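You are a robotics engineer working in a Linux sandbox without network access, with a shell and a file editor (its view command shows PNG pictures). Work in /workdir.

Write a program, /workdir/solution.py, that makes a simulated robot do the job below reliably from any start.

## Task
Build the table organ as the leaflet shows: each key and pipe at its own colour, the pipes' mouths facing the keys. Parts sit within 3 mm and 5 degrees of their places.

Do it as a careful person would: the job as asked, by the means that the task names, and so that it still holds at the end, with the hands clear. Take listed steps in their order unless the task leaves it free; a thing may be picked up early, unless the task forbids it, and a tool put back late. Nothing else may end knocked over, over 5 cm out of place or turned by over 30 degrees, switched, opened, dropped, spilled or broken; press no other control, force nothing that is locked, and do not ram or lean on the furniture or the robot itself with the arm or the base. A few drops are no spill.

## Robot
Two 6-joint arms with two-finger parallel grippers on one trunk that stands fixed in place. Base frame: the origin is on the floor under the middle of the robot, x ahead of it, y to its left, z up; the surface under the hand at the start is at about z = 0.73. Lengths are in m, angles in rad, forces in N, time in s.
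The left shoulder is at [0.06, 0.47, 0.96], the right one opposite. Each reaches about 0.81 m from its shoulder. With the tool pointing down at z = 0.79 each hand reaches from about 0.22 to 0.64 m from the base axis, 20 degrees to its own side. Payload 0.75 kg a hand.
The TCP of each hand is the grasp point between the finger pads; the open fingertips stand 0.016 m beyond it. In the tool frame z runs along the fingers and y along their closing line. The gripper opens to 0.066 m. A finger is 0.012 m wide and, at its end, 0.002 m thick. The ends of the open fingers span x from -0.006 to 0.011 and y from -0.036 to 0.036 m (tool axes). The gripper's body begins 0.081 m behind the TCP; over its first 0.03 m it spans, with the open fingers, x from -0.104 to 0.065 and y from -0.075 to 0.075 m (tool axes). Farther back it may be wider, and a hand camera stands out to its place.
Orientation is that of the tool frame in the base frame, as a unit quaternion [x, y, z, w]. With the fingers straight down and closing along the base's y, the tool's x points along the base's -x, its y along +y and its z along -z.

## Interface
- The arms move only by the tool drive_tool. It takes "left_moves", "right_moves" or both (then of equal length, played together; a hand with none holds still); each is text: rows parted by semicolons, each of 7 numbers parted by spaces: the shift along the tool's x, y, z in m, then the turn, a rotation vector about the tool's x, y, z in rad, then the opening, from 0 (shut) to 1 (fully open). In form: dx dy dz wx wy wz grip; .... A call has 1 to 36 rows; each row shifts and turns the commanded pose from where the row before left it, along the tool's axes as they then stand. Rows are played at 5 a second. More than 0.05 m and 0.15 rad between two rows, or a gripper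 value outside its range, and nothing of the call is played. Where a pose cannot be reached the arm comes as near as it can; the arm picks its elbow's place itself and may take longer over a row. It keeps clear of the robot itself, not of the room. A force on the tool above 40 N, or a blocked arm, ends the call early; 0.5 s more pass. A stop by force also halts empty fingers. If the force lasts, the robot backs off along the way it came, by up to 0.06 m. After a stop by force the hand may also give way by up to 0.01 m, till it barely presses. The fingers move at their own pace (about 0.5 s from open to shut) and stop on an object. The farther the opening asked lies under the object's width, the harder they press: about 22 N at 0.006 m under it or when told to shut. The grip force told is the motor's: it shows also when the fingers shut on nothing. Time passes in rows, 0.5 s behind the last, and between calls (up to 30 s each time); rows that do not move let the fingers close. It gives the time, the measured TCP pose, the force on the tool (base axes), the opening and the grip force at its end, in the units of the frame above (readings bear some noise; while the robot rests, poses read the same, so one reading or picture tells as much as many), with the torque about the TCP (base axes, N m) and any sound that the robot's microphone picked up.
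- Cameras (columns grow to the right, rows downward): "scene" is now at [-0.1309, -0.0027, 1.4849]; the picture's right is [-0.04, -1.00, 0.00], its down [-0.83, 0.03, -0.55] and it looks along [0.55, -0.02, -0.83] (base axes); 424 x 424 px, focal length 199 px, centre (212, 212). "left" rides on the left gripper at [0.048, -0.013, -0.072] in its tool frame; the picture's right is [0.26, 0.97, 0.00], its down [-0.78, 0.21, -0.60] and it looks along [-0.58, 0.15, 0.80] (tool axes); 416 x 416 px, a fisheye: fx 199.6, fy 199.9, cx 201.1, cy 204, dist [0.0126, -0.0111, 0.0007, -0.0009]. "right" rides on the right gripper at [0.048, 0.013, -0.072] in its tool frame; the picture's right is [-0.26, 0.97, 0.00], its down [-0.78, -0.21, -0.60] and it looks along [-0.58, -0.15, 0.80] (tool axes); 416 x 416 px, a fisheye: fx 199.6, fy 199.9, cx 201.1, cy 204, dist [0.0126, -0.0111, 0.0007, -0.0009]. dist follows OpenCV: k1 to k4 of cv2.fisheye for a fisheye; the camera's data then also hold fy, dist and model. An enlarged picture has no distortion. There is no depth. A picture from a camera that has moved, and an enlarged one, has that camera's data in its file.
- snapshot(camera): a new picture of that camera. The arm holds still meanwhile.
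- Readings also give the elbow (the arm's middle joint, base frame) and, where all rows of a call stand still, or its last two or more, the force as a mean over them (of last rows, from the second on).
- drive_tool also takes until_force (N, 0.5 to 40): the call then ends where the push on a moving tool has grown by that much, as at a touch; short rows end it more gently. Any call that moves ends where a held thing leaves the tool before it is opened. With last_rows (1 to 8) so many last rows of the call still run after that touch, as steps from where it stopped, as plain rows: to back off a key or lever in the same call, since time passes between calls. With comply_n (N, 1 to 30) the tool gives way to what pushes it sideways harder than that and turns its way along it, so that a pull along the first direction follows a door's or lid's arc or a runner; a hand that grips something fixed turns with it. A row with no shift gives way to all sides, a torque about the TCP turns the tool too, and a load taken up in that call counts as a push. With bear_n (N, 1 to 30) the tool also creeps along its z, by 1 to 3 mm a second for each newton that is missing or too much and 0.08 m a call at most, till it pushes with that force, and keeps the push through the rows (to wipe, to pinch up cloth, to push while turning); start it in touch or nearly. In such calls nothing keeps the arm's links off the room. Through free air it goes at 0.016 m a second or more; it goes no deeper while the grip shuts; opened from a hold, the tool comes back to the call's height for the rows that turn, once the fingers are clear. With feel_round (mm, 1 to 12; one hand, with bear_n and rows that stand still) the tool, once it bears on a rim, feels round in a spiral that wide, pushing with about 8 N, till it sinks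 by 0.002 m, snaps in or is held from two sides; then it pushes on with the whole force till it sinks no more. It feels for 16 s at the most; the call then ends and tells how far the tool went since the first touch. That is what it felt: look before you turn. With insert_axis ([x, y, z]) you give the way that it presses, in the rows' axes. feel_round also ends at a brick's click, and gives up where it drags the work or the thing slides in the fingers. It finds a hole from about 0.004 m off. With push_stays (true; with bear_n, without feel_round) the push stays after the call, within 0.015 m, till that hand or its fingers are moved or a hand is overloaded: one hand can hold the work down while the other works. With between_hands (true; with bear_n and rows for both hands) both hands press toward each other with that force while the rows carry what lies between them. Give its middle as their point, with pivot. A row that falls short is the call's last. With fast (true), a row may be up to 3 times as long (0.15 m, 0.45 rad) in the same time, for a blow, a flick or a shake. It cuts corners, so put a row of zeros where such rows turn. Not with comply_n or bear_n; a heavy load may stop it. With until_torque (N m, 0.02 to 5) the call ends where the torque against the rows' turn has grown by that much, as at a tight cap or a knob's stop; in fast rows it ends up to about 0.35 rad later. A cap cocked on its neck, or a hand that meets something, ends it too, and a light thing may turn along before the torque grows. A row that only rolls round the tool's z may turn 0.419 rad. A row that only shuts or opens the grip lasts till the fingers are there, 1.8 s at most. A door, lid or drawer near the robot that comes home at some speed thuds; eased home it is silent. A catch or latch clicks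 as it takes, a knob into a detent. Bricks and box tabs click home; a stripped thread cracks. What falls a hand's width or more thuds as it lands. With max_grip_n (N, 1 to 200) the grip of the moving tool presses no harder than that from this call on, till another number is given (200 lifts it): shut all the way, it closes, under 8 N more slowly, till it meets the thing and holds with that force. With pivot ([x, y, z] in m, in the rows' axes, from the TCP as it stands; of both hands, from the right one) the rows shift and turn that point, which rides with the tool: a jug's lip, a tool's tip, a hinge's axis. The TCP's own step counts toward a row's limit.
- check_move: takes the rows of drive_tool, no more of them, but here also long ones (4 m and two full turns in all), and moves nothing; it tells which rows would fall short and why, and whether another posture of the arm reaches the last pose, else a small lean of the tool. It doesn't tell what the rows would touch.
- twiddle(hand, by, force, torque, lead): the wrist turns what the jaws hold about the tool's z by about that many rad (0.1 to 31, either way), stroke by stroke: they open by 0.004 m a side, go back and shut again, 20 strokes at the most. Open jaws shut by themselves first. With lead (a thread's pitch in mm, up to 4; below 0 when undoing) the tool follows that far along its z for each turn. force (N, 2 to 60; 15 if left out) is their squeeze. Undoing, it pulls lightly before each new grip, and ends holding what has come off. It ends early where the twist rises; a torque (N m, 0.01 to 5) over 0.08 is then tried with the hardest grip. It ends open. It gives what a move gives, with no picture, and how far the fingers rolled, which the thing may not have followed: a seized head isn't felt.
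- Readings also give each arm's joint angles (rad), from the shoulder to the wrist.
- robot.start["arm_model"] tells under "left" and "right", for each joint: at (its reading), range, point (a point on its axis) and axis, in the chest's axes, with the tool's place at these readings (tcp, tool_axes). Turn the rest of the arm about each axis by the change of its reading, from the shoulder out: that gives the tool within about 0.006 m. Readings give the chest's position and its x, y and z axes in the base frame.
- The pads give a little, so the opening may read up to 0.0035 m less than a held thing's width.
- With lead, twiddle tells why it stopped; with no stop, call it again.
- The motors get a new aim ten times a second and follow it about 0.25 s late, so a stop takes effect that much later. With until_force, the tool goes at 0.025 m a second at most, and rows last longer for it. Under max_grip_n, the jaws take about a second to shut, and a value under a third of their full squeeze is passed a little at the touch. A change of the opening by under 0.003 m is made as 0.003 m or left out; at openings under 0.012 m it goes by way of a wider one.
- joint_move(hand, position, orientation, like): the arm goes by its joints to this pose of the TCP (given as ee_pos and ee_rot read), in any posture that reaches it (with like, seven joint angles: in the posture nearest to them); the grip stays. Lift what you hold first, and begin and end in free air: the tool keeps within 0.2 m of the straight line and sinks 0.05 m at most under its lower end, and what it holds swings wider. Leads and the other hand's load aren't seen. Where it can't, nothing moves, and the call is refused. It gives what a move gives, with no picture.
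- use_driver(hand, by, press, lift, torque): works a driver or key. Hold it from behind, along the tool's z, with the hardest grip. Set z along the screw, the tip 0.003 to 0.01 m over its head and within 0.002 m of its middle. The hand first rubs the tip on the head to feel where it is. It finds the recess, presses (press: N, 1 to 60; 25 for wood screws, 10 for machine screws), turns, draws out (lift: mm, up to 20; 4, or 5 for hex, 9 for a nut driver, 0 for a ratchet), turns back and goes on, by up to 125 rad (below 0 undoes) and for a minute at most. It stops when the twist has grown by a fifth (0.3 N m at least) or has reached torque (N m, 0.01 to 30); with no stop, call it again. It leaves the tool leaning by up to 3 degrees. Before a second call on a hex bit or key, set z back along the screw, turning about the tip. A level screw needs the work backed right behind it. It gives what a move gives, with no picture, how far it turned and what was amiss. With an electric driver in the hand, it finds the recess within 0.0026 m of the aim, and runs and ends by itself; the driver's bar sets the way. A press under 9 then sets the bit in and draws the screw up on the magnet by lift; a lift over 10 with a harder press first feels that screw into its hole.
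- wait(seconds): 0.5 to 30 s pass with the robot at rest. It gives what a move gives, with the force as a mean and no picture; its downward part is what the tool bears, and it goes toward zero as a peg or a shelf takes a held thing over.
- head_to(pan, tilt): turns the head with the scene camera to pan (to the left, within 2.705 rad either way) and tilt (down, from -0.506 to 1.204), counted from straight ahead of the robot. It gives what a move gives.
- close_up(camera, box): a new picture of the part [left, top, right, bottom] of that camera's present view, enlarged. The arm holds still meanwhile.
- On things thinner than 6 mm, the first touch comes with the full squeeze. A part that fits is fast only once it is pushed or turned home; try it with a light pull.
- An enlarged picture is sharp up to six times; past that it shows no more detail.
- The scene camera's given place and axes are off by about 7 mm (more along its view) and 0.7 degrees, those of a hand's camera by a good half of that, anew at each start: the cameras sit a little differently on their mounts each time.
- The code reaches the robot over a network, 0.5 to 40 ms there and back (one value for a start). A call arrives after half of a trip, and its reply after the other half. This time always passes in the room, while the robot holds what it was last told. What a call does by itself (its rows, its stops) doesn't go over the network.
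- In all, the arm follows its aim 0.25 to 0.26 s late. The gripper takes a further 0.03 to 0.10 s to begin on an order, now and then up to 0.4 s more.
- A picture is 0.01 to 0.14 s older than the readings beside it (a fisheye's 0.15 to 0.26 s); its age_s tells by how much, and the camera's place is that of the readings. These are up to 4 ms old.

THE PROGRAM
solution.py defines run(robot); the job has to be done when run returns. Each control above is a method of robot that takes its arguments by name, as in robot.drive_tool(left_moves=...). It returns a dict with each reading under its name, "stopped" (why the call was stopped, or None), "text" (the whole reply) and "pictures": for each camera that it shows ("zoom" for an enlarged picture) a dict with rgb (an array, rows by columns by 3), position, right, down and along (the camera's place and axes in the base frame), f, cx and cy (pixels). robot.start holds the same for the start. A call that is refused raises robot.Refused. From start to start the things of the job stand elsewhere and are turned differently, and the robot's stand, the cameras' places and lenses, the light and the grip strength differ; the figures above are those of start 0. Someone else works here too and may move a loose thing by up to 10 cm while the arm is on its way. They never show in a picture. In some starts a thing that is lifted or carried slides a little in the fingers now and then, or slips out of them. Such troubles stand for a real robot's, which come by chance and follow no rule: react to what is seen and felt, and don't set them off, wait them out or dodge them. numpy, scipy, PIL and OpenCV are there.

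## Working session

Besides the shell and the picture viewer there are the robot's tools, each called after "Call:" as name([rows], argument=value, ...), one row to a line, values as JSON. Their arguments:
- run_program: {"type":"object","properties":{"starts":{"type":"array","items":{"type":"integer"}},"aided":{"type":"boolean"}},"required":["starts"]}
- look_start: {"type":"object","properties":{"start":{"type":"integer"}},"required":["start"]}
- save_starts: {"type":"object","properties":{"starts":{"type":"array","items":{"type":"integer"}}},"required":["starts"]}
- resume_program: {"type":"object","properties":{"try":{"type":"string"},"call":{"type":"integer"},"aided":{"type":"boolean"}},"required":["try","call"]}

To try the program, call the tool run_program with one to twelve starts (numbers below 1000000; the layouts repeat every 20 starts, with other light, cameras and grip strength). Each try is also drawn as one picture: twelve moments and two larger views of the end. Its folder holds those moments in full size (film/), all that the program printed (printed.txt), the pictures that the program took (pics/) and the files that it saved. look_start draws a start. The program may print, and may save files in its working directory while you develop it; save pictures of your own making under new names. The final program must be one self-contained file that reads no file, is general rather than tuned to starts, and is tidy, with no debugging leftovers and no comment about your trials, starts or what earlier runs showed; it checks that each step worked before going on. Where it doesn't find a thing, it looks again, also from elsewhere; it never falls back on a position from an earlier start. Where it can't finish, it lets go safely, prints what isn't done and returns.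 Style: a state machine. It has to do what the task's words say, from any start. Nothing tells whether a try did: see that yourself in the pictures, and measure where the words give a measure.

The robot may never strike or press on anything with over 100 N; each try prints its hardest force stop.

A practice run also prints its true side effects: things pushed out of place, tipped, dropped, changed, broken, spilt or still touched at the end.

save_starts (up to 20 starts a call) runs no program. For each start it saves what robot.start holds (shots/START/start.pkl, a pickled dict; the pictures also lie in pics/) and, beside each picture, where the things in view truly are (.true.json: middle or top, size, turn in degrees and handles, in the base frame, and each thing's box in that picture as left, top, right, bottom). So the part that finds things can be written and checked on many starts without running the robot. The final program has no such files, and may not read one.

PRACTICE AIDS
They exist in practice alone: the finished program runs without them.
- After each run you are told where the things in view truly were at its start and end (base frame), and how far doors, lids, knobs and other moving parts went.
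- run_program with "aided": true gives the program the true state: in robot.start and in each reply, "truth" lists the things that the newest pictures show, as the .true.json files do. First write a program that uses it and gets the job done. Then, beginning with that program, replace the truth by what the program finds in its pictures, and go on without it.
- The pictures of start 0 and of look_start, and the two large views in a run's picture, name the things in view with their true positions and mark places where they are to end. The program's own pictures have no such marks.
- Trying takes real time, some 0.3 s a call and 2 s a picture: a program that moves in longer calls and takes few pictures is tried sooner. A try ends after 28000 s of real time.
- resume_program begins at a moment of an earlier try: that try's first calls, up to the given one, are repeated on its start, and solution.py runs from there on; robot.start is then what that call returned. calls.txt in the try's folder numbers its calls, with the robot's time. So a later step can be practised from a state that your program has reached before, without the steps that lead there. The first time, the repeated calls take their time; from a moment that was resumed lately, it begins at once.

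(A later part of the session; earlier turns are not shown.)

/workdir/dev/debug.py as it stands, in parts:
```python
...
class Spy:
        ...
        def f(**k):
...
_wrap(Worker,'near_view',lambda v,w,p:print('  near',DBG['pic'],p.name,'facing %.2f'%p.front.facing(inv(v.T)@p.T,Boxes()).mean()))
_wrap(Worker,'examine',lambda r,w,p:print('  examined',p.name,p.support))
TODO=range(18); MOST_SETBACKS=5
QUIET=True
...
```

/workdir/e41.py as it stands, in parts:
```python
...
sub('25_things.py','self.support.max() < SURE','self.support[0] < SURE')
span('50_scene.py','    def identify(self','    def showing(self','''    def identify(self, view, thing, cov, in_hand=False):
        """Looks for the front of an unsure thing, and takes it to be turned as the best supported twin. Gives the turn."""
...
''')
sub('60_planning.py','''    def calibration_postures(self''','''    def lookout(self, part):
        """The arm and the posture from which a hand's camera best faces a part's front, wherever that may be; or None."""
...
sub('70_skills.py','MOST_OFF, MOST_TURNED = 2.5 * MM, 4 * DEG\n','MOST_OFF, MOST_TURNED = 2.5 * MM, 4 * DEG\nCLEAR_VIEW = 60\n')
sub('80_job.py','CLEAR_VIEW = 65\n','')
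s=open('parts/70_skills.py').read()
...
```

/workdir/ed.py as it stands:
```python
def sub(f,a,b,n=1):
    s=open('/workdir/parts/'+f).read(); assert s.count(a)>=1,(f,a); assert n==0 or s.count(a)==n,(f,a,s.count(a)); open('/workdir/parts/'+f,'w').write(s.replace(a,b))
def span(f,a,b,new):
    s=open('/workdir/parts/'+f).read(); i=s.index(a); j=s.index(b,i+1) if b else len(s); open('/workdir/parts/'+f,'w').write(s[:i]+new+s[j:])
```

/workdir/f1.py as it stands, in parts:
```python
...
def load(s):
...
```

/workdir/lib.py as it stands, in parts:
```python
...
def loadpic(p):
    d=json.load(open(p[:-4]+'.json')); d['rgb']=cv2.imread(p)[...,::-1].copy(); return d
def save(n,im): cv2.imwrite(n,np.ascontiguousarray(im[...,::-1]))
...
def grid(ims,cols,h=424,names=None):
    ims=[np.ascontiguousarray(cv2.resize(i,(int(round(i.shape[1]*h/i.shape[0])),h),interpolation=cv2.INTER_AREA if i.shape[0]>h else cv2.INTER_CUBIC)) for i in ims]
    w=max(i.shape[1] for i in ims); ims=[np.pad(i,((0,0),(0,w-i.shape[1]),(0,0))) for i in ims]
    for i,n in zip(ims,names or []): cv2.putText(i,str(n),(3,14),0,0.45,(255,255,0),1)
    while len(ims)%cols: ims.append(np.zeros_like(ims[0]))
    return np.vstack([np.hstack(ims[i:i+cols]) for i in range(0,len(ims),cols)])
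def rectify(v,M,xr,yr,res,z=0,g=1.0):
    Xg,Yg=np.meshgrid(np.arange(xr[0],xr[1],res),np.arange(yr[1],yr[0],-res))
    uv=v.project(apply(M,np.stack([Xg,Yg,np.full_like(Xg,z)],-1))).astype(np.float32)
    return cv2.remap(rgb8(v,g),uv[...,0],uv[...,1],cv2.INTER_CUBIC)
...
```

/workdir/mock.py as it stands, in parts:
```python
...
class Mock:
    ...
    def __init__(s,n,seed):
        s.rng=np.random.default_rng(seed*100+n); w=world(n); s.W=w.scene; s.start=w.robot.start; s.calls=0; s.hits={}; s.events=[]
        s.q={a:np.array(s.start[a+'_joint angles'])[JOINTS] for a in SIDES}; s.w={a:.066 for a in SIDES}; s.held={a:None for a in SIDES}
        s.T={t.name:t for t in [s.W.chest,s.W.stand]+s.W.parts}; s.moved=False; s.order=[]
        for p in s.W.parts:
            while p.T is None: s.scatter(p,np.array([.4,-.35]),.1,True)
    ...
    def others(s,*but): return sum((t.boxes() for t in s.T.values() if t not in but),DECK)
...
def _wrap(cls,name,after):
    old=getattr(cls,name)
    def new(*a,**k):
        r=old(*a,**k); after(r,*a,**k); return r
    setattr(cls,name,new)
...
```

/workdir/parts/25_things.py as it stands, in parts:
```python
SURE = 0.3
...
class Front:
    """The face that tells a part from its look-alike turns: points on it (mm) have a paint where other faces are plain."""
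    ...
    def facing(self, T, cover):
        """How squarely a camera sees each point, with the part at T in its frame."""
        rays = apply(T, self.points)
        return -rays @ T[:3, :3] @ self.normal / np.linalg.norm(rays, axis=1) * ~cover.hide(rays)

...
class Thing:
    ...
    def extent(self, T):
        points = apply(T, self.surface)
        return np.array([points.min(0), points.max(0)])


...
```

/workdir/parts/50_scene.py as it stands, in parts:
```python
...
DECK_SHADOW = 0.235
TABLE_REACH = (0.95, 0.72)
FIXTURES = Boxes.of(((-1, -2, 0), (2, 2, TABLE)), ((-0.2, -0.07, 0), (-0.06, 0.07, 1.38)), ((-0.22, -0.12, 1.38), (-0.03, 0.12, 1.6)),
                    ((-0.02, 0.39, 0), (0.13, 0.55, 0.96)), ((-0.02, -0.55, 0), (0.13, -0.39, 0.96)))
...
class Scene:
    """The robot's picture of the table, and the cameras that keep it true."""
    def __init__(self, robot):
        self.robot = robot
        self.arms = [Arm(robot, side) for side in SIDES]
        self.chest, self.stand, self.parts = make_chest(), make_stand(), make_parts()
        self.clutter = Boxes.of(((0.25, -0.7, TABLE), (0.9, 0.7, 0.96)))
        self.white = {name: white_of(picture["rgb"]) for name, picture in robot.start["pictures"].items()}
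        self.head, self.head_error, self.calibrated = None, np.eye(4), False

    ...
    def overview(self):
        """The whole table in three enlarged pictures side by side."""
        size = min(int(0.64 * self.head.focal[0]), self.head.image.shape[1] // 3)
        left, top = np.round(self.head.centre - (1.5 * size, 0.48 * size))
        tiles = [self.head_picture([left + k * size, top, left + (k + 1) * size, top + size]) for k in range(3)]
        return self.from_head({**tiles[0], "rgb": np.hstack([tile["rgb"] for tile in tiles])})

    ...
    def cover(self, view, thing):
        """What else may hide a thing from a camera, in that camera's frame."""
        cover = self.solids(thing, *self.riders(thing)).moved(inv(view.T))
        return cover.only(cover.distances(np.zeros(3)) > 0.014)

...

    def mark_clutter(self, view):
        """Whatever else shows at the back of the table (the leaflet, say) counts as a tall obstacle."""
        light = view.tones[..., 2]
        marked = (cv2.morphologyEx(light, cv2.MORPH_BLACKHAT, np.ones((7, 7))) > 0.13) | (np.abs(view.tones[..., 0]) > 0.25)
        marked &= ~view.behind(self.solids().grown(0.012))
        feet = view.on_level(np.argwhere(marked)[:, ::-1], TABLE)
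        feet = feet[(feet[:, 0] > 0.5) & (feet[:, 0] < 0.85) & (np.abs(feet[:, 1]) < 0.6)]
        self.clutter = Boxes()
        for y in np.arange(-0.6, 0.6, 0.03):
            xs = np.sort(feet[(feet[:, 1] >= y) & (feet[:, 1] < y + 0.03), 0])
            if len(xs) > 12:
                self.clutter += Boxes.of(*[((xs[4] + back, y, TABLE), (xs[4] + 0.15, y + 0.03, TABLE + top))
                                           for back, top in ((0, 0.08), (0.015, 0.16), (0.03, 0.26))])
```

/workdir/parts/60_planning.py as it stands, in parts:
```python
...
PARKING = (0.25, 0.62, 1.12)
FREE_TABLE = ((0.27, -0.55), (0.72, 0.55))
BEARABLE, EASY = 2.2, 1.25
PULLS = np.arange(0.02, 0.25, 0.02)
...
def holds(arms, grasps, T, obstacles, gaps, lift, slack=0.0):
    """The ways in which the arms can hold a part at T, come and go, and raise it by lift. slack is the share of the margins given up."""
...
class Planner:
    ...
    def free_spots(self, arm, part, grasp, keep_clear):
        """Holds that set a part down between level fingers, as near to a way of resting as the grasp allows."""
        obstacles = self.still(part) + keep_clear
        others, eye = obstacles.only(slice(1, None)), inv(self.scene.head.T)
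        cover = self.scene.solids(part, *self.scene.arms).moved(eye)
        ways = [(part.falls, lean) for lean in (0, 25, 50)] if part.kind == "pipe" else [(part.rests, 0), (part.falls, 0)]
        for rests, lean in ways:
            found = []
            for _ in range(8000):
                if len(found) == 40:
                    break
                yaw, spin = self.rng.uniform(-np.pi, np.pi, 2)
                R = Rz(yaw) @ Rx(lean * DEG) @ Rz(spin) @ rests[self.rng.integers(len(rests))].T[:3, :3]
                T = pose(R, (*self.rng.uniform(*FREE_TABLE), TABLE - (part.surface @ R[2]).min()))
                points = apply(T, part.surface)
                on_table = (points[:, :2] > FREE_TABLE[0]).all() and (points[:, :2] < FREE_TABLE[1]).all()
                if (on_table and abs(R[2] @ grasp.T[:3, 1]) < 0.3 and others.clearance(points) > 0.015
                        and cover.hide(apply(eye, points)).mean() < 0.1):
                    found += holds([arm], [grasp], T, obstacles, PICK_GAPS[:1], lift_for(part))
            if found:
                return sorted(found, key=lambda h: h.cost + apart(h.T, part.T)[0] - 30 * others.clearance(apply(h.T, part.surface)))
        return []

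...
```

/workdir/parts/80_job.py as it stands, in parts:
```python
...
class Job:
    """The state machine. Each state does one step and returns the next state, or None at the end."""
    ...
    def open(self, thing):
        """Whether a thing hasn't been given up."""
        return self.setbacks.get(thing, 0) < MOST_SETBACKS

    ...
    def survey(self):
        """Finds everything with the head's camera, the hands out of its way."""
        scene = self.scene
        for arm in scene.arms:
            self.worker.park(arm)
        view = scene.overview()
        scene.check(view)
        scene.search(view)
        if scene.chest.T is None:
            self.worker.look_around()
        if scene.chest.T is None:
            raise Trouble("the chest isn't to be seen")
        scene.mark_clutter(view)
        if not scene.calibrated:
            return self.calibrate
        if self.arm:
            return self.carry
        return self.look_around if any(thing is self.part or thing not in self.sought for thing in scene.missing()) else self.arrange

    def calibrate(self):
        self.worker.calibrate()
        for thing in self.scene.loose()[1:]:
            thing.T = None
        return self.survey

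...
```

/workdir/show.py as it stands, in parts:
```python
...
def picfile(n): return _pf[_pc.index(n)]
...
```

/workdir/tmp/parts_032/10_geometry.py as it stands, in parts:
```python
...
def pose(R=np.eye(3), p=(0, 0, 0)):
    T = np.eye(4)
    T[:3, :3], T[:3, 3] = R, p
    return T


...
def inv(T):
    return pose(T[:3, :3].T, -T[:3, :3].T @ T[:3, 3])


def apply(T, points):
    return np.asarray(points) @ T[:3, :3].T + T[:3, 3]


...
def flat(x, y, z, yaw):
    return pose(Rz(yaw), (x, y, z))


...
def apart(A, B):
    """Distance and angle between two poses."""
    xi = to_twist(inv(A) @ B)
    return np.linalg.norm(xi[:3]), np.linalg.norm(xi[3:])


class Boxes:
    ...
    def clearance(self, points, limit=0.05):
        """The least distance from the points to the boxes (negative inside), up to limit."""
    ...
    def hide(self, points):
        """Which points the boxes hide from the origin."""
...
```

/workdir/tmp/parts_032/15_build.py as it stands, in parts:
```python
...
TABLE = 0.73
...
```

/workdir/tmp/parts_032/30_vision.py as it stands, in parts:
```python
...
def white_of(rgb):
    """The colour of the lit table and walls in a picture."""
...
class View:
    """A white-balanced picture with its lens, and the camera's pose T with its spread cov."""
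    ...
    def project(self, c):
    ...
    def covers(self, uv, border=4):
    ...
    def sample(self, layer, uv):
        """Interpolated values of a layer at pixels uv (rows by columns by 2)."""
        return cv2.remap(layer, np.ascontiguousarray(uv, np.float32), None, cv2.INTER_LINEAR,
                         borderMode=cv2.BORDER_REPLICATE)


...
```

```bash
cd /workdir && sed -n 70,140p mock.py | cut -c1-260; cat f2.py | cut -c1-240; ls runs/032_start138/pics | sed -n '18,34p' | tr '\n' ' '
```

```text
            D=inv(s.W.chest.T)@p.T; H=p.home_near(D); m=apply(D,p.feet)-apply(H,p.feet)
            if np.abs(m[:,:2]).max()<.0025 and m[:,2].max()<.009 and apart(D,H)[1]<.2:
                p.seat=H@pose(Rx(2.2*DEG)) if p.kind=='pipe' and s.rng.random()<OPT['lean'] else H; p.T=s.W.chest.T@p.seat; s.order.append(s.W.parts.index(p)); return
            for r in p.rests*(p.kind!='pipe')+p.falls:
                F=p.T@inv(r.T)
                if tilt_of(F)<30*DEG and apply(p.T,p.surface)[:,2].min()<TABLE+.006: p.T=levelled(F,TABLE)@r.T; return
            s.scatter(p,p.T[:2,3],.02); s.ev('let fall '+p.name)
        elif not h:
            if w<s.w[a]-1e-4 and w<.005:
                pad=apply(T,FINGERTIP-Z*.003)
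                for t in s.W.parts+[s.W.chest]:
                    i=t.boxes().distances(pad).argmin()
                    if t.boxes().distances(pad)[i]<.004:
                        g=inv(t.T)@T
                        if t.name=='chest': s.w[a]=.0104
                        else:
                            g=t.squared(g); t.seat=None; ax=np.abs(g[:3,1]).argmax(); s.w[a]=(.0145 if t.kind=='key' and ax==2 else 2*t.shape.boxes.half[0][ax])-.001; t.T=T@inv(g)
                        s.held[a]=(t,g); return
            s.w[a]=w
    def wait(s,seconds): return s.reply()
    def head_to(s,**k): return s.reply()
def _hand(sc,arm):
    arm.settle(); sc.robot.calls+=1; v=copy(sc.lens[arm.side]); v.T=arm.T@arm.mount; v.cov=HAND_ERROR; return v
def _aim(sc):
    sc.lens={k:View(p,sc.white[k]) for k,p in sc.robot.start['pictures'].items()}; v=sc.head=copy(sc.lens['scene'])
    v.T=v.read=pose(np.array([[0,-1,0],[-np.sin(.9),0,-np.cos(.9)],[np.cos(.9),0,-np.sin(.9)]]).T,v.T[:3,3]); v.focal=v.focal*3.3; v.centre=np.array([636.,300.]); v.image=np.zeros((600,1272,1),'u1'); v.cov=spread(1.5,.15)
def _measure(sc,view,thing,cov,T=None,least=.5,in_hand=False):
    R=sc.robot; T=thing.T if T is None else T; true=R.T[thing.name].T; seen=inv(view.T)@T; cov=cov if in_hand else cov+carried(view.cov,seen)
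    if getattr(thing,'kind','')=='bridge': true=min((true,true@pose(Rz(np.pi))),key=lambda A:apart(A,T)[1])
    share=.95; cover=sc.cover(view,thing); shape=sc.shape_of(thing); best=min([np.eye(4)]+thing.twins,key=lambda w:apart(true@w,T)[1])
    if not np.allclose(best,np.eye(4)): true=true@best; share=.75
    line=Outline(view,shape,inv(view.T)@true,cover); n=(line.inner!=line.outer).sum(); xi=to_twist(inv(T)@true); S=np.linalg.inv(cov+spread(1,.4))
    if n<21 or xi@S@xi>30: return None
    J=edge_jacobian(view,line,inv(view.T)@true)*np.sqrt(line.weight)[:,None]
    return Fit(true@from_twist(R.rng.normal(0,[.00015]*3+[.0005]*3)),J.T@J,true,np.linalg.inv(cov+1e-14*np.eye(6)),int(n*share),n)
def _find(sc,view,thing,fallen=False):
    T=sc.robot.T[thing.name].T
    if tilt_of(T)>.5 and not fallen: return None
    if tilt_of(T)>.5 and thing.twins and sc.robot.rng.random()<.4:
        ok=[T@w for w in thing.twins if abs((T@w)[2,2]-T[2,2])<.1]; T=ok[sc.robot.rng.integers(len(ok))]
    f=_measure(sc,view,thing,ROUGHLY,T)
    if f: f.share=.9
    return f
def _offsets(sc,sights,head=None):
    if head: sc.calibrated=True; sc.chest.T=sc.robot.W.chest.T.copy()
def _count(sc,*a): sc.robot.calls+=1; return sc.head
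Scene.hand_view=_hand; Scene.aim_head=_aim; Scene.head_view=_count; Scene.overview=_count; Scene.measure=_measure; Scene.find=_find; Scene.fit_offsets=_offsets; Scene.fit_mount=lambda *a:None
def _clutter(sc,v): sc.clutter=Boxes.of(((.78,-.6,TABLE),(.9,.6,1.)))
Scene.mark_clutter=_clutter
def _wrap(cls,name,after):
    old=getattr(cls,name)
    def new(*a,**k):
        r=old(*a,**k); after(r,*a,**k); return r
    setattr(cls,name,new)
def _desc(h): g=h.grasp.T; return '%s tip%s z%s q%s gap%.0f cost%.2f'%(h.arm.side,(apply(g,FINGERTIP)*1e3).round(0),g[:3,2].round(1),h.qs[0].round(1),h.gap*1e3,h.cost)
_wrap(Planner,'first_hold',lambda h,s,p,*a:print('[%d] %s:'%(s.scene.robot.calls,p.name),_desc(h)))
_wrap(Planner,'next_holds',lambda hs,s,a:(print('  next',' | '.join(_desc(h) for h in hs)),s.scene.robot.events.append('swap') if len(hs)==2 else 0))
_wrap(Planner,'pull',lambda r,s:r and s.scene.robot.ev('pull %s'%((r[1].T-r[0].T)[:2,3]*1e3).round(0)))
_wrap(Worker,'set_down',lambda r,w,a,k:w.robot.ev('aside'))
_wrap(Job,'count',lambda r,j,t:isinstance(t,(Trouble,str)) or traceback.print_exc(file=sys.stdout))
def trial(n,seed,verbose):
    R=Mock(n,seed); t=time.time(); buf=io.StringIO()
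    with contextlib.redirect_stdout(buf):
        try: J=Job(R); J.run()
        except Exception: traceback.print_exc(file=sys.stdout)
    txt=buf.getvalue(); open('tmp/mock_%d_%d.txt'%(n,seed),'w').write(txt)
    bad=[p.name for p in R.W.parts if p.seat is None or not in_place(p,p.seat)]; E=R.events
    from collections import Counter
    print('%d:%d'%(n,seed),'OK' if not bad else 'FAIL %s'%bad[:3],'calls',R.calls,'%.0fs'%(time.time()-t),'swaps',E.count('swap'),'aside',E.count('aside'),[e for e in E if e not in('swap','aside')][:8],
          dict(Counter(l[9:60] for l in txt.splitlines() if l.startswith('Setback') and not any(w in l for w in('left the tool',"pipe doesn't sit")))),'TRACEBACK'*('Traceback' in txt),flush=True)
    if verbose: print(txt)
exec(open('lib.py').read())
class FR:
    def __init__(s,n): s.start=pickle.load(open(f'shots/{n}/start.pkl','rb'))
def world(s):
    w=Worker(FR(s)); sc=w.scene; t={}
    for f in glob.glob(f'shots/{s}/pics/*.true.json'):
        d=json.load(open(f)); d=d if isinstance(d,list) else d.get('things',d)
        for x in d: t[x['name']]=x
    W=truthposes(t.values()); P=sc.parts; sc.chest.T=levelled(W['organ wind chest'],.796); P[8].T=levelled(W['black key rail'],.73); P[9].T=levelled(W['pipe rack board'],.73)
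    for i,c in enumerate(COLOURS): P[i].T=levelled(W[c+' organ key'],.73) if c+' organ key' in W else None
    a,b=W['orange lipped organ pipe'][:3,3],W['yellow lipped organ pipe'][:3,3]; d=b-a; sc.stand.T=flat(*((a+b)/2)[:2],0.73,np.arctan2(d[1],d[0]))@shift(y=-0.0355)
    for c,(x,y) in dict(orange=(-87,37),green=(-29,37),red=(29,37),yellow=(87,37),purple=(-87,-37),teal=(-29,-37),pink=(29,-37),blue=(87,-37)).items():
        n=c+' lipped organ pipe'; P[10+COLOURS.index(c)].T=flat(*apply(sc.stand.T,[x*MM,y*MM,.006]),yaw_of(W[n]) if n in W else yaw_of(sc.stand.T))
    sc.clutter=Boxes()
    for a in sc.arms: a.read=posture_for(a.side,[pose(DOWN,np.array(PARKING)*(1,-SIDES[a.side],1))])[1][0]
    return w
if __name__=='__main__':
  for s in map(int,sys.argv[1:]):
    w=world(s); sc=w.scene; row=[]; t0=time.time(); worst=0
    for p in sc.parts:
        if p.T is None: row.append('?'); continue
        A=w.planner.picks(p); B=w.planner.places(p,sc.arms,p.square); c=('p' if not A else '')+('X' if not B else '')
        if not c:
            h=w.planner.first_hold(p); c='L' if h.grasp.leans else '.' if any(b.arm is h.arm and b.grasp is h.grasp.square for b in B) else 'h'; worst=max(worst,B[0].cost,A[0].cost)
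        row.append(c); p.T=sc.chest.T@p.homes[0]; p.seat=p.homes[0]
    print('%2d'%s,sc.chest.T[:2,3].round(2),'%4d'%(yaw_of(sc.chest.T)/DEG),''.join(row[:8]),''.join(row[8:10]),''.join(row[10:]),'stand',sc.stand.T[:2,3].round(2),int(yaw_of(sc.stand.T)/DEG),'worst %.1f %.0fs'%(worst,time.time()-t0),flush=T
024_left.png 030_left.json 030_left.png 035_left.json 035_left.png 039_left.json 039_left.png 053_right.json 053_right.png 059_right.json 059_right.png 066_right.json 066_right.png 071_right.json 071_right.png 079_zoom.json 079_zoom.png 
```

```bash
cd /workdir && cat > t45.py <<'P'
import sys
A=sys.argv[1:]; ims=[]
for a in A:
    r,n=a.split(':'); n=int(n); sys.argv=['',r]
    exec(open('show.py').read().split("if __name__")[0])
    ims.append(np.hstack([loadpic(picfile(k))['rgb'] for k in(n-2,n-1,n)]))
im=np.vstack(ims); save('tmp/show.png',cv2.resize(im,None,fx=1300/im.shape[1],fy=1300/im.shape[1],interpolation=cv2.INTER_AREA))
P
python t45.py 32.138:70 32.138:147
```

```text
(no output)
```

View /workdir/tmp/show.png

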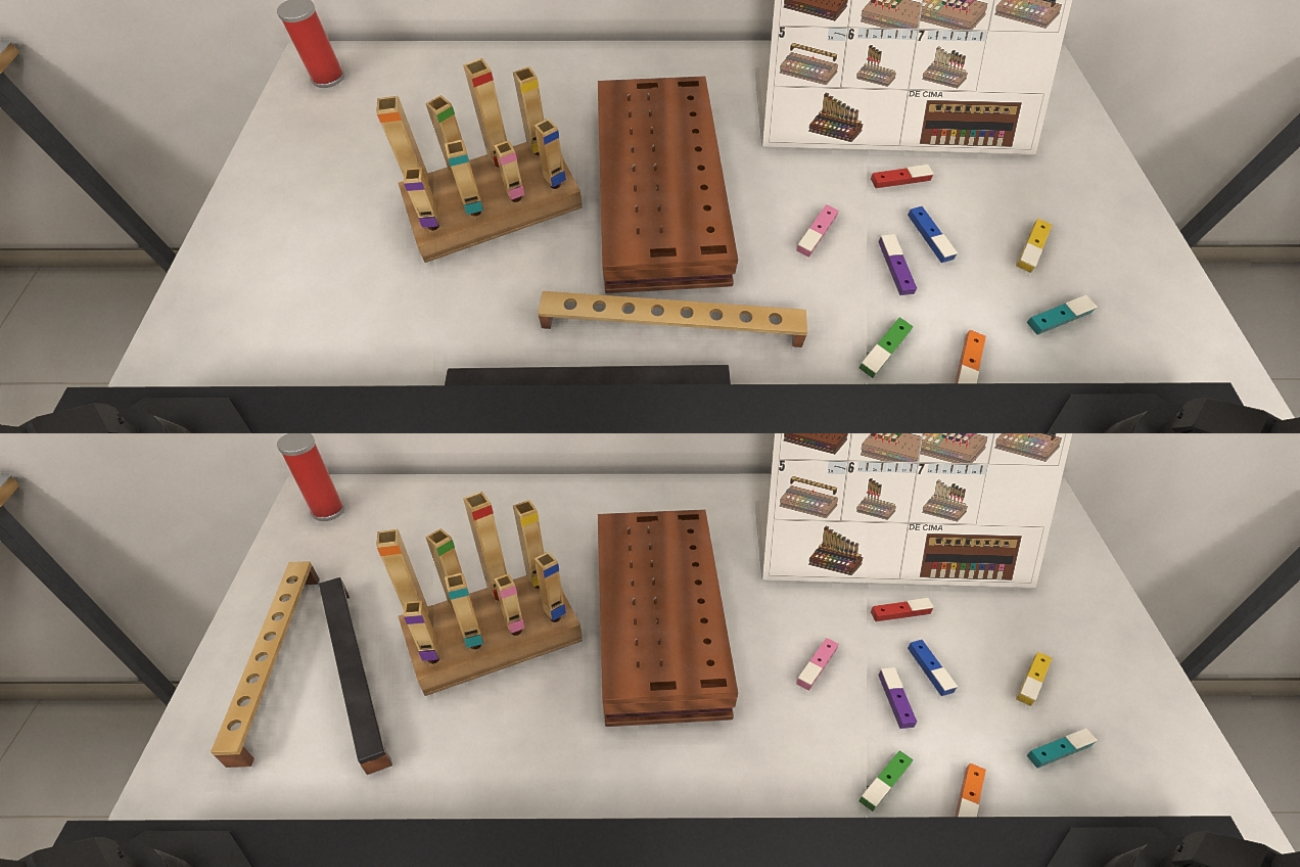

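```bash
cd /workdir && cat > t46.py <<'P'
exec(open('lib.py').read())
ims=[]
for n in range(20):
    st=pickle.load(open(f'shots/{n}/start.pkl','rb')); p=st['pictures']['scene']; v=View(p,white_of(p['rgb']))
    M=inv(v.T)@flat(0,0,TABLE,-np.pi/2); res=.005
    im=np.ascontiguousarray(rectify(v,M,(-.92,.92),(.1,1.05),res))
    px=lambda x,y:(int((-y+.92)/res),int((1.05-x)/res))
    cv2.rectangle(im,px(.27,-.62),px(.72,.62),(0,255,0),1); ims.append(im)
save('tmp/show.png',grid(ims,4,190,list(range(20))))
P
python t46.py
```

```text
(no output)
```

View /workdir/tmp/show.png

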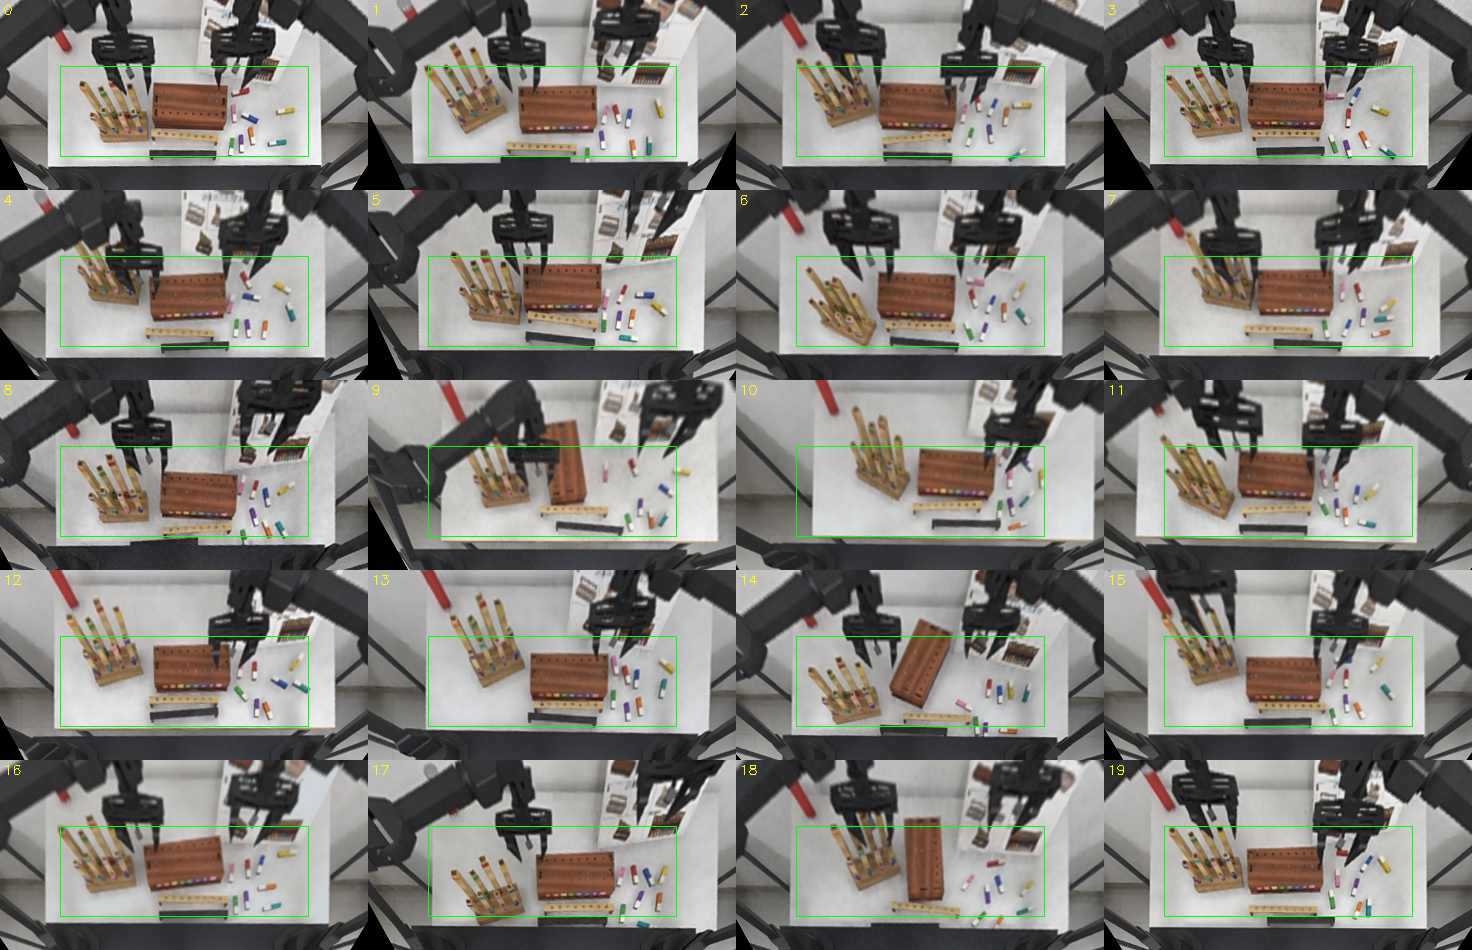

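```bash
cd /workdir && cat > e42.py <<'P'
exec(open('ed.py').read())
sub('50_scene.py','''    def mark_clutter(self, view):''','''    def mark_table(self, view):
        """Finds the table's sides, where a picture turns darker all along a line, and keeps the free table within them."""
        xs, ys = np.meshgrid(np.arange(0.3, 0.6, 0.01), np.arange(0.45, 0.74, 0.005))
        for k, side in enumerate((-1, 1)):
            points = np.dstack([xs, side * ys, np.full_like(xs, TABLE)]).reshape(-1, 3)
            light = view.sample(view.tones[..., 2], view.project(apply(inv(view.T), points)).reshape(*xs.shape, 2))
            drops = np.median(light[:-2] - light[2:], axis=1)
            self.table[k, 1] = side * (ys[drops.argmax() if drops.max() > 0.07 else -1, 0] - 0.03)

    def mark_clutter(self, view):''')
sub('50_scene.py','''        self.white = {name''','''        self.table = np.array(FREE_TABLE)
        self.white = {name''')
sub('50_scene.py','TABLE_REACH = (0.95, 0.72)\n','TABLE_REACH = (0.95, 0.75)\nFREE_TABLE = ((0.27, -0.5), (0.72, 0.5))\n')
sub('60_planning.py','FREE_TABLE = ((0.27, -0.55), (0.72, 0.55))\n','')
span('60_planning.py','                T = pose(R, (*self.rng.uniform(*FREE_TABLE)','                    found += holds([arm], [grasp], T, obstacles, PICK','''                low, high = part.extent(pose(R))
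                T = pose(R, (*self.rng.uniform(*self.scene.table - (low[:2], high[:2])), TABLE - low[2]))
                points = apply(T, part.surface)
                if abs(R[2] @ grasp.T[:3, 1]) < 0.3 and others.clearance(points) > 0.015 and cover.hide(apply(eye, points)).mean() < 0.1:
''')
sub('80_job.py','''        if not scene.calibrated:
            return self.calibrate
''','''        if not scene.calibrated:
            scene.mark_table(view)
            return self.calibrate
''')
P
python e42.py; cat > t47.py <<'P'
exec(open('lib.py').read())
import os
ims=[];names=[];seen={}
for run in sorted(glob.glob('runs/0[23][0-9]_start*'))[::-1]:
    n=int(run.split('start')[1])
    z=sorted(glob.glob(run+'/pics/*_zoom.png'))[:3]
    if len(z)<3 or not os.path.exists(run+'/pics/000_scene.png'): continue
    P=[loadpic(f) for f in z]; v=View({**P[0],'rgb':np.hstack([p['rgb'] for p in P])},white_of(loadpic(run+'/pics/000_scene.png')['rgb']))
    class S: table=np.array(FREE_TABLE)
    Scene.mark_table(S,v); seen.setdefault(n%20,[]).append(tuple((S.table[:,1]*1e3).round().astype(int).tolist()))
    if len(seen[n%20])>1: continue
    M=inv(v.T)@flat(0,0,TABLE,-np.pi/2); res=.005
    im=np.ascontiguousarray(rectify(v,M,(-.92,.92),(.15,.85),res)); px=lambda x,y:(int((-y+.92)/res),int((.85-x)/res))
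    cv2.rectangle(im,px(*S.table[0]),px(*S.table[1]),(0,255,0),1); ims.append(im); names.append(n)
for k in sorted(seen): print(k,seen[k])
save('tmp/show.png',grid(ims,4,140,names))
P
python t47.py | cut -c1-200
```

```text
0 [(-680, 650), (-655, 685), (-685, 645)]
1 [(-705, 650), (-705, 610)]
2 [(-680, 635), (-655, 675)]
3 [(-670, 665), (-655, 675)]
4 [(-665, 660), (-685, 665), (-670, 685)]
5 [(-705, 595), (-705, 625)]
6 [(-650, 690), (-655, 675), (-650, 685)]
7 [(-690, 630), (-705, 615), (-705, 605)]
8 [(-705, 615), (-705, 620)]
9 [(-705, 515), (-705, 535), (-705, 515), (-705, 520)]
10 [(-705, 520), (-705, 535), (-705, 530)]
11 [(-635, 705), (-625, 705), (-630, 695), (-610, 705)]
12 [(-705, 615), (-705, 605)]
13 [(-705, 620), (-695, 645)]
14 [(-705, 610), (-705, 615), (-705, 640)]
15 [(-640, 690), (-655, 680)]
16 [(-670, 655), (-675, 655)]
17 [(-485, 550)]
18 [(-705, 635), (-705, 610), (-705, 650), (-705, 615), (-705, 600)]
19 [(-675, 660)]
```

View /workdir/tmp/show.png

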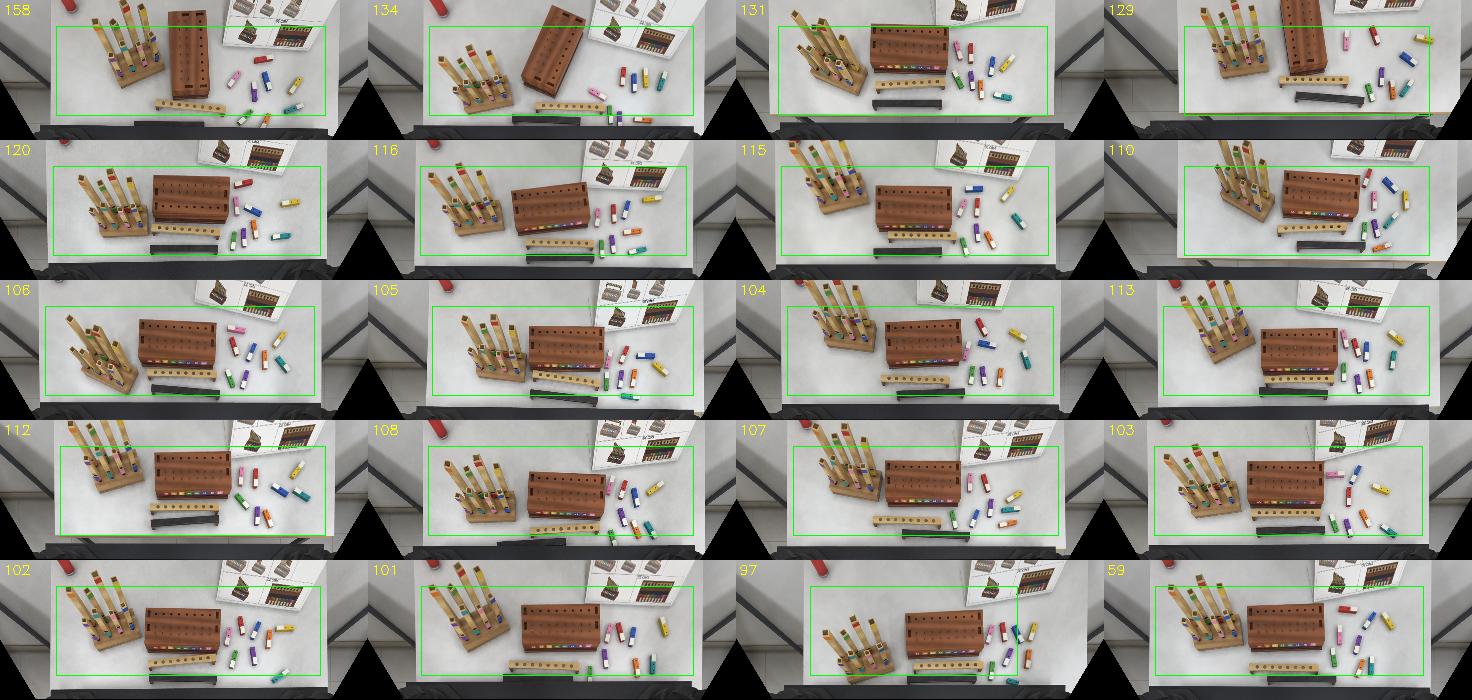

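```bash
cd /workdir && cat > e43.py <<'P'
exec(open('ed.py').read())
span('50_scene.py','    def mark_table(self, view):','    def mark_clutter(self','''    def mark_table(self, view):
        """Draws the bounds of the free table in to short of its edges, where a picture turns darker all along a line."""
        xs, ys, steps = np.linspace(0.3, 0.6, 31), np.linspace(-0.5, 0.5, 51), np.arange(0, 0.25, 0.005)
        for end, axis, across, along in ((0, 0, 0.42 - steps, ys), (0, 1, -0.5 - steps, xs), (1, 1, 0.5 + steps, xs)):
            points = np.array([[(*np.roll((a, b), axis), TABLE) for b in along] for a in across])
            light = view.sample(view.tones[..., 2], view.project(apply(inv(view.T), points)))
            darker = np.percentile(light[:-4] - light[4:], 40, axis=1) > 0.08
            self.table[end, axis] = across[max(0, np.r_[darker, True].argmax() - 2)]

''')
sub('80_job.py','''            scene.mark_table(view)
''','')
sub('80_job.py','''        self.worker.calibrate()
''','''        self.worker.calibrate()
        self.scene.mark_table(self.scene.overview())
''')
s=open('t47.py').read().replace("S.table[:,1]*1e3","S.table.ravel()[[0,1,3]]*1e3"); open('t47.py','w').write(s)
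P
python e43.py; grep -n "^def apply" -A4 parts/10_geometry.py; python t47.py | cut -c1-200
```

```text
41:def apply(T, points):
42-    return np.asarray(points) @ T[:3, :3].T + T[:3, 3]
43-
44-
45-def skew(v):
0 [(285, -685, 660), (275, -660, 695), (245, -690, 650)]
1 [(295, -720, 655), (275, -720, 615)]
2 [(245, -685, 640), (250, -660, 680)]
3 [(265, -675, 675), (260, -665, 680)]
4 [(270, -670, 665), (265, -690, 675), (270, -675, 690)]
5 [(245, -720, 600), (260, -720, 630)]
6 [(275, -655, 700), (255, -665, 680), (260, -660, 695)]
7 [(255, -695, 640), (260, -720, 620), (245, -720, 610)]
8 [(270, -720, 620), (280, -720, 625)]
9 [(320, -720, 520), (295, -720, 540), (280, -720, 520), (290, -720, 525)]
10 [(285, -720, 525), (295, -720, 540), (295, -720, 535)]
11 [(305, -640, 720), (295, -630, 720), (295, -635, 700), (305, -615, 720)]
12 [(300, -720, 620), (280, -715, 615)]
13 [(260, -720, 625), (255, -705, 650)]
14 [(250, -720, 615), (255, -720, 620), (250, -710, 645)]
15 [(270, -650, 695), (255, -665, 685)]
16 [(250, -675, 660), (260, -685, 660)]
17 [(255, -720, 555)]
18 [(280, -720, 640), (260, -715, 620), (285, -710, 655), (270, -720, 620), (280, -720, 605)]
19 [(260, -685, 665)]
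```

```bash
cd /workdir && python - <<'P'
s=open('mock.py').read()
s=s.replace("Scene.mark_clutter=_clutter\n","""Scene.mark_clutter=_clutter
def _table(sc,v): sc.table=np.array([(.29,-.7),(.72,.52)] if sc.robot.n in(9,10) else [(.275,-.68),(.72,.61)])
Scene.mark_table=_table
def _support(f,view,T,cover):
    R=Mock.now; name=next(p.name for p in R.job.scene.parts if p.front is f); rays=apply(T,f.points)
    s=np.mean((f.facing(T,cover)>.25)*view.covers(view.project(rays)))*(.8 if apart(view.T@T,R.T[name].T)[1]<.7 else -.8)
    return s if abs(s)>SURE/2 else 0.
Front.support=_support
""")
s=s.replace("s.rng=np.random.default_rng(seed*100+n);","Mock.now=s; s.n=n; s.rng=np.random.default_rng(seed*100+n);")
s=s.replace("try: J=Job(R); J.run()","try: J=R.job=Job(R); J.run()")
s=s.replace("min([np.eye(4)]+thing.twins,","min(thing.twins,").replace("thing.twins and sc.robot.rng.random()<.4","len(thing.twins)>1 and sc.robot.rng.random()<.6")
s=s.replace("_wrap(Worker,'set_down'","_wrap(Worker,'examine',lambda r,w,p:print('  examined',p.name,p.support))\n_wrap(Worker,'set_down'")
open('mock.py','w').write(s)
P
cat mall.sh; (OMP_NUM_THREADS=1 timeout 560 python mock.py 18:1 18:2 18:3 14:1 > tmp/m1.txt 2>&1 &) ; OMP_NUM_THREADS=1 timeout 560 python mock.py slip=0.03 0:1 0:2 9:3 3:4 > tmp/m2.txt 2>&1; sleep 20; cat tmp/m1.txt tmp/m2.txt | cut -c1-330
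```

```text
#!/bin/bash
# mall.sh seed [opts]: all layouts in the mock
cd /workdir; export OMP_NUM_THREADS=1; s=$1; shift
python mock.py "$@" $(for n in 9 0 4 7 10 1 2 3 5 6; do echo $n:$s; done) > tmp/ma.txt 2>&1 &
python mock.py "$@" $(for n in 11 12 16 14 18 8 13 15 17 19; do echo $n:$s; done) > tmp/mb.txt 2>&1; wait
cat tmp/ma.txt tmp/mb.txt | sed "s/can't be taken to its place as it is h[a-z]*/NOWAY/g; s/pull \[[^]]*\]/pull/g" | cut -c1-250
18:1 OK calls 1210 181s swaps 8 aside 2 ['pull [-104.  -19.]', 'pull [-110.   -0.]', 'pull [-104.  -19.]'] {} 
18:2 FAIL ['pink pipe'] calls 1298 184s swaps 10 aside 2 ['pull [-110.   -0.]', 'pull [-104.  -19.]', 'pull [-110.   -0.]'] {} 
18:3 OK calls 1197 175s swaps 7 aside 2 ['pull [-110.   -0.]', 'pull [-104.  -19.]', 'pull [-104.  -19.]'] {} 
0:1 FAIL ['green key'] calls 1741 151s swaps 9 aside 1 ['slip yellow key', 'slip green key', 'slip purple key'] {"the green key isn't to be seen.": 7} 
0:2 OK calls 1379 107s swaps 9 aside 1 ['slip red key', 'slip green pipe', 'slip yellow pipe'] {"the red key can't be taken to its place as it is he": 1} 
9:3 FAIL ['pink pipe'] calls 1508 210s swaps 14 aside 3 ['pull [-201.   57.]', 'pull [-201.   57.]', 'pull [-201.   57.]', 'slip pink key', 'slip green pipe', 'slip orange pipe'] {"the pink key can't be taken to its place as it is h": 1} 
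```

```bash
cd /workdir && tail -14 tmp/mock_18_2.txt | cut -c1-170; echo; tail -14 tmp/mock_9_3.txt | cut -c1-170; grep -A3 "slip green" tmp/mock_0_1.txt | cut -c1-170; cat tmp/m1.txt | tail -1 | cut -c1-200
```

```text
[971] teal pipe: left tip[  0.   0. 140.] z[ 0.3  0.  -0.9] q[0.4 0.3 1.8 0.3 0.8 2.1] gap16 cost0.09
  next left tip[  0.  -0. 140.] z[ 0.3  0.  -0.9] q[ 0.8  0.2  2.2  0.  -0.6  2.5] gap14 cost0.54 | right tip[  0.   0. 100.] z[-0.8  0.  -0.6] q[ 1.   0.8  0.8 -0.3  1. 
  next right tip[ -0.  -0. 100.] z[-0.8  0.  -0.6] q[ 1.1  0.5  1.8 -1.1  0.8 -1.3] gap14 cost0.63
[1041] blue pipe: left tip[  0.   0. 129.] z[ 0.3  0.  -0.9] q[0.6 0.6 1.4 0.2 0.9 2.5] gap16 cost0.09
  next left tip[  0.  -0. 128.] z[ 0.3 -0.  -0.9] q[ 0.8  0.5  1.3  1.   1.  -2.4] gap14 cost0.15 | right tip[ 0.  2. 75.] z[0.  0.8 0.6] q[0.5 0.2 2.1 1.6 1.  1.6] gap14
  next right tip[-0.  2. 76.] z[-0.   0.8  0.6] q[ 1.2  0.7  1.6  0.7 -1.1  0. ] gap14 cost0.51 | left tip[ 0.  0. 89.] z[-0.8  0.  -0.6] q[ 0.5  0.4  2.2 -0.9 -1.2 -0.2]
  next left tip[ 1. -0. 89.] z[-0.8 -0.  -0.6] q[ 1.3  1.   0.9 -0.9  1.3 -1.5] gap14 cost0.79
[1149] purple pipe: left tip[ 0.  0. 79.] z[ 0.9  0.  -0.4] q[0.  0.5 2.3 1.9 1.  0.3] gap16 cost0.63
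  next left tip[-0. -0. 79.] z[ 0.9 -0.  -0.4] q[0.7 0.4 1.4 0.7 1.3 1.9] gap14 cost0.23 | right tip[  0.   0. 118.] z[-0.3  0.  -0.9] q[ 0.9  0.3  1.6  0.9  0.7 -0.9] ga
  next right tip[ -0.   0. 118.] z[-0.3 -0.  -0.9] q[ 1.1  0.4  1.6 -0.3  1.   1.2] gap14 cost0.33
[1218] pink pipe: left tip[ 0.  0. 74.] z[ 0.8  0.  -0.6] q[0.4 0.5 2.  1.7 0.6 0.9] gap16 cost0.41
  next left tip[ 0. -0. 74.] z[ 0.8 -0.  -0.6] q[0.9 0.4 1.3 0.  1.  2.4] gap14 cost0.37 | right tip[  0.   0. 115.] z[-0.6  0.  -0.8] q[ 0.8  0.3  1.8  1.6  0.6 -2.2] ga
  next right tip[ -0.  -0. 115.] z[-0.6  0.  -0.8] q[ 1.3  0.3  1.8 -0.7  1.   1.6] gap14 cost0.43
The organ is built.

  next left tip[ -0.   0. 116.] z[-0.  -0.8 -0.6] q[ 0.5  0.7  1.1  0.9  0.9 -1.5] gap14 cost0.73
[1221] purple pipe: left tip[  0.   0. 118.] z[ 0.  -0.3 -0.9] q[0.3 0.6 1.4 0.2 1.5 0.4] gap16 cost0.09
  next left tip[  0.   0. 118.] z[-0.  -0.3 -0.9] q[0.7 0.6 1.1 0.8 1.3 2.2] gap14 cost0.25 | right tip[ 0.  5. 91.] z[0. 1. 0.] q[ 0.6  0.5  1.7  1.5  1.  -1.6] gap14 co
  next right tip[ 0.  4. 91.] z[-0.  1. -0.] q[ 0.7  0.5  1.2  0.9  1.3 -0.8] gap14 cost0.36 | left tip[  0.   0. 118.] z[ 0.  -0.3 -0.9] q[0.6 0.5 1.5 1.5 1.2 1.7] gap14
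  next left tip[ -0.   0. 118.] z[ 0.  -0.3 -0.9] q[0.9 0.5 1.3 0.5 0.9 2.1] gap14 cost0.08 | right tip[ 0.  5. 75.] z[0. 1. 0.] q[ 0.6  0.3  1.9  1.7  0.8 -2.3] gap14 co
  next right tip[-0.  5. 75.] z[-0.  1. -0.] q[ 0.7  0.3  1.8  1.5  1.  -2.4] gap14 cost0.19 | left tip[  0.   0. 118.] z[ 0.  -0.3 -0.9] q[ 1.2  0.1  1.7  2.7 -0.6  0.1]
  next left tip[ -0.  -0. 119.] z[ 0.  -0.3 -0.9] q[ 0.8  0.5  1.2  0.8  1.1 -2.5] gap14 cost0.20 | right tip[ 5.  0. 75.] z[1. 0. 0.] q[ 0.7  0.3  1.7  0.9  1.  -0.9] ga
  next right tip[ 5.  0. 75.] z[ 1.  0. -0.] q[ 0.6  0.4  1.8  1.6  0.7 -1.4] gap14 cost0.24 | left tip[  0.   0. 121.] z[ 0.  -0.8 -0.6] q[0.8 0.7 0.9 0.2 1.1 0.7] gap14
  next left tip[ -0.  -0. 121.] z[ 0.  -0.8 -0.6] q[ 0.5  0.6  1.3  1.   0.9 -1.5] gap9 cost2.78
[1416] blue pipe: left tip[  0.   0. 129.] z[ 0.3  0.  -0.9] q[ 0.6  0.6  1.4  0.3  1.  -1. ] gap16 cost0.09
  next left tip[ -0.   0. 129.] z[ 0.3  0.  -0.9] q[ 0.9  0.7  1.  -0.3  1.3  1. ] gap14 cost0.66
[1460] teal pipe: left tip[  0.   0. 140.] z[ 0.3  0.  -0.9] q[ 0.4  0.4  1.7  0.4  1.  -1.4] gap16 cost0.09
  next left tip[  0.  -0. 140.] z[ 0.3  0.  -0.9] q[ 1.   0.6  1.1 -0.3  1.3  1.1] gap14 cost6.88
The organ is built.
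   ## 233 slip green key
      lies at [ 0.592 -0.05   0.74 ] in chest [-0.019 -0.096 -0.056] axes [[1.0, -0.0, 0.0], [0.0, 1.0, 0.0], [0.0, 0.0, 1.0]]
Setback: the right arm was stopped: left the tool.
Setback: the green key isn't to be seen.
18:3 OK calls 1197 175s swaps 7 aside 2 ['pull [-110.   -0.]', 'pull [-104.  -19.]', 'pull [-104.  -19.]'] {} 
```

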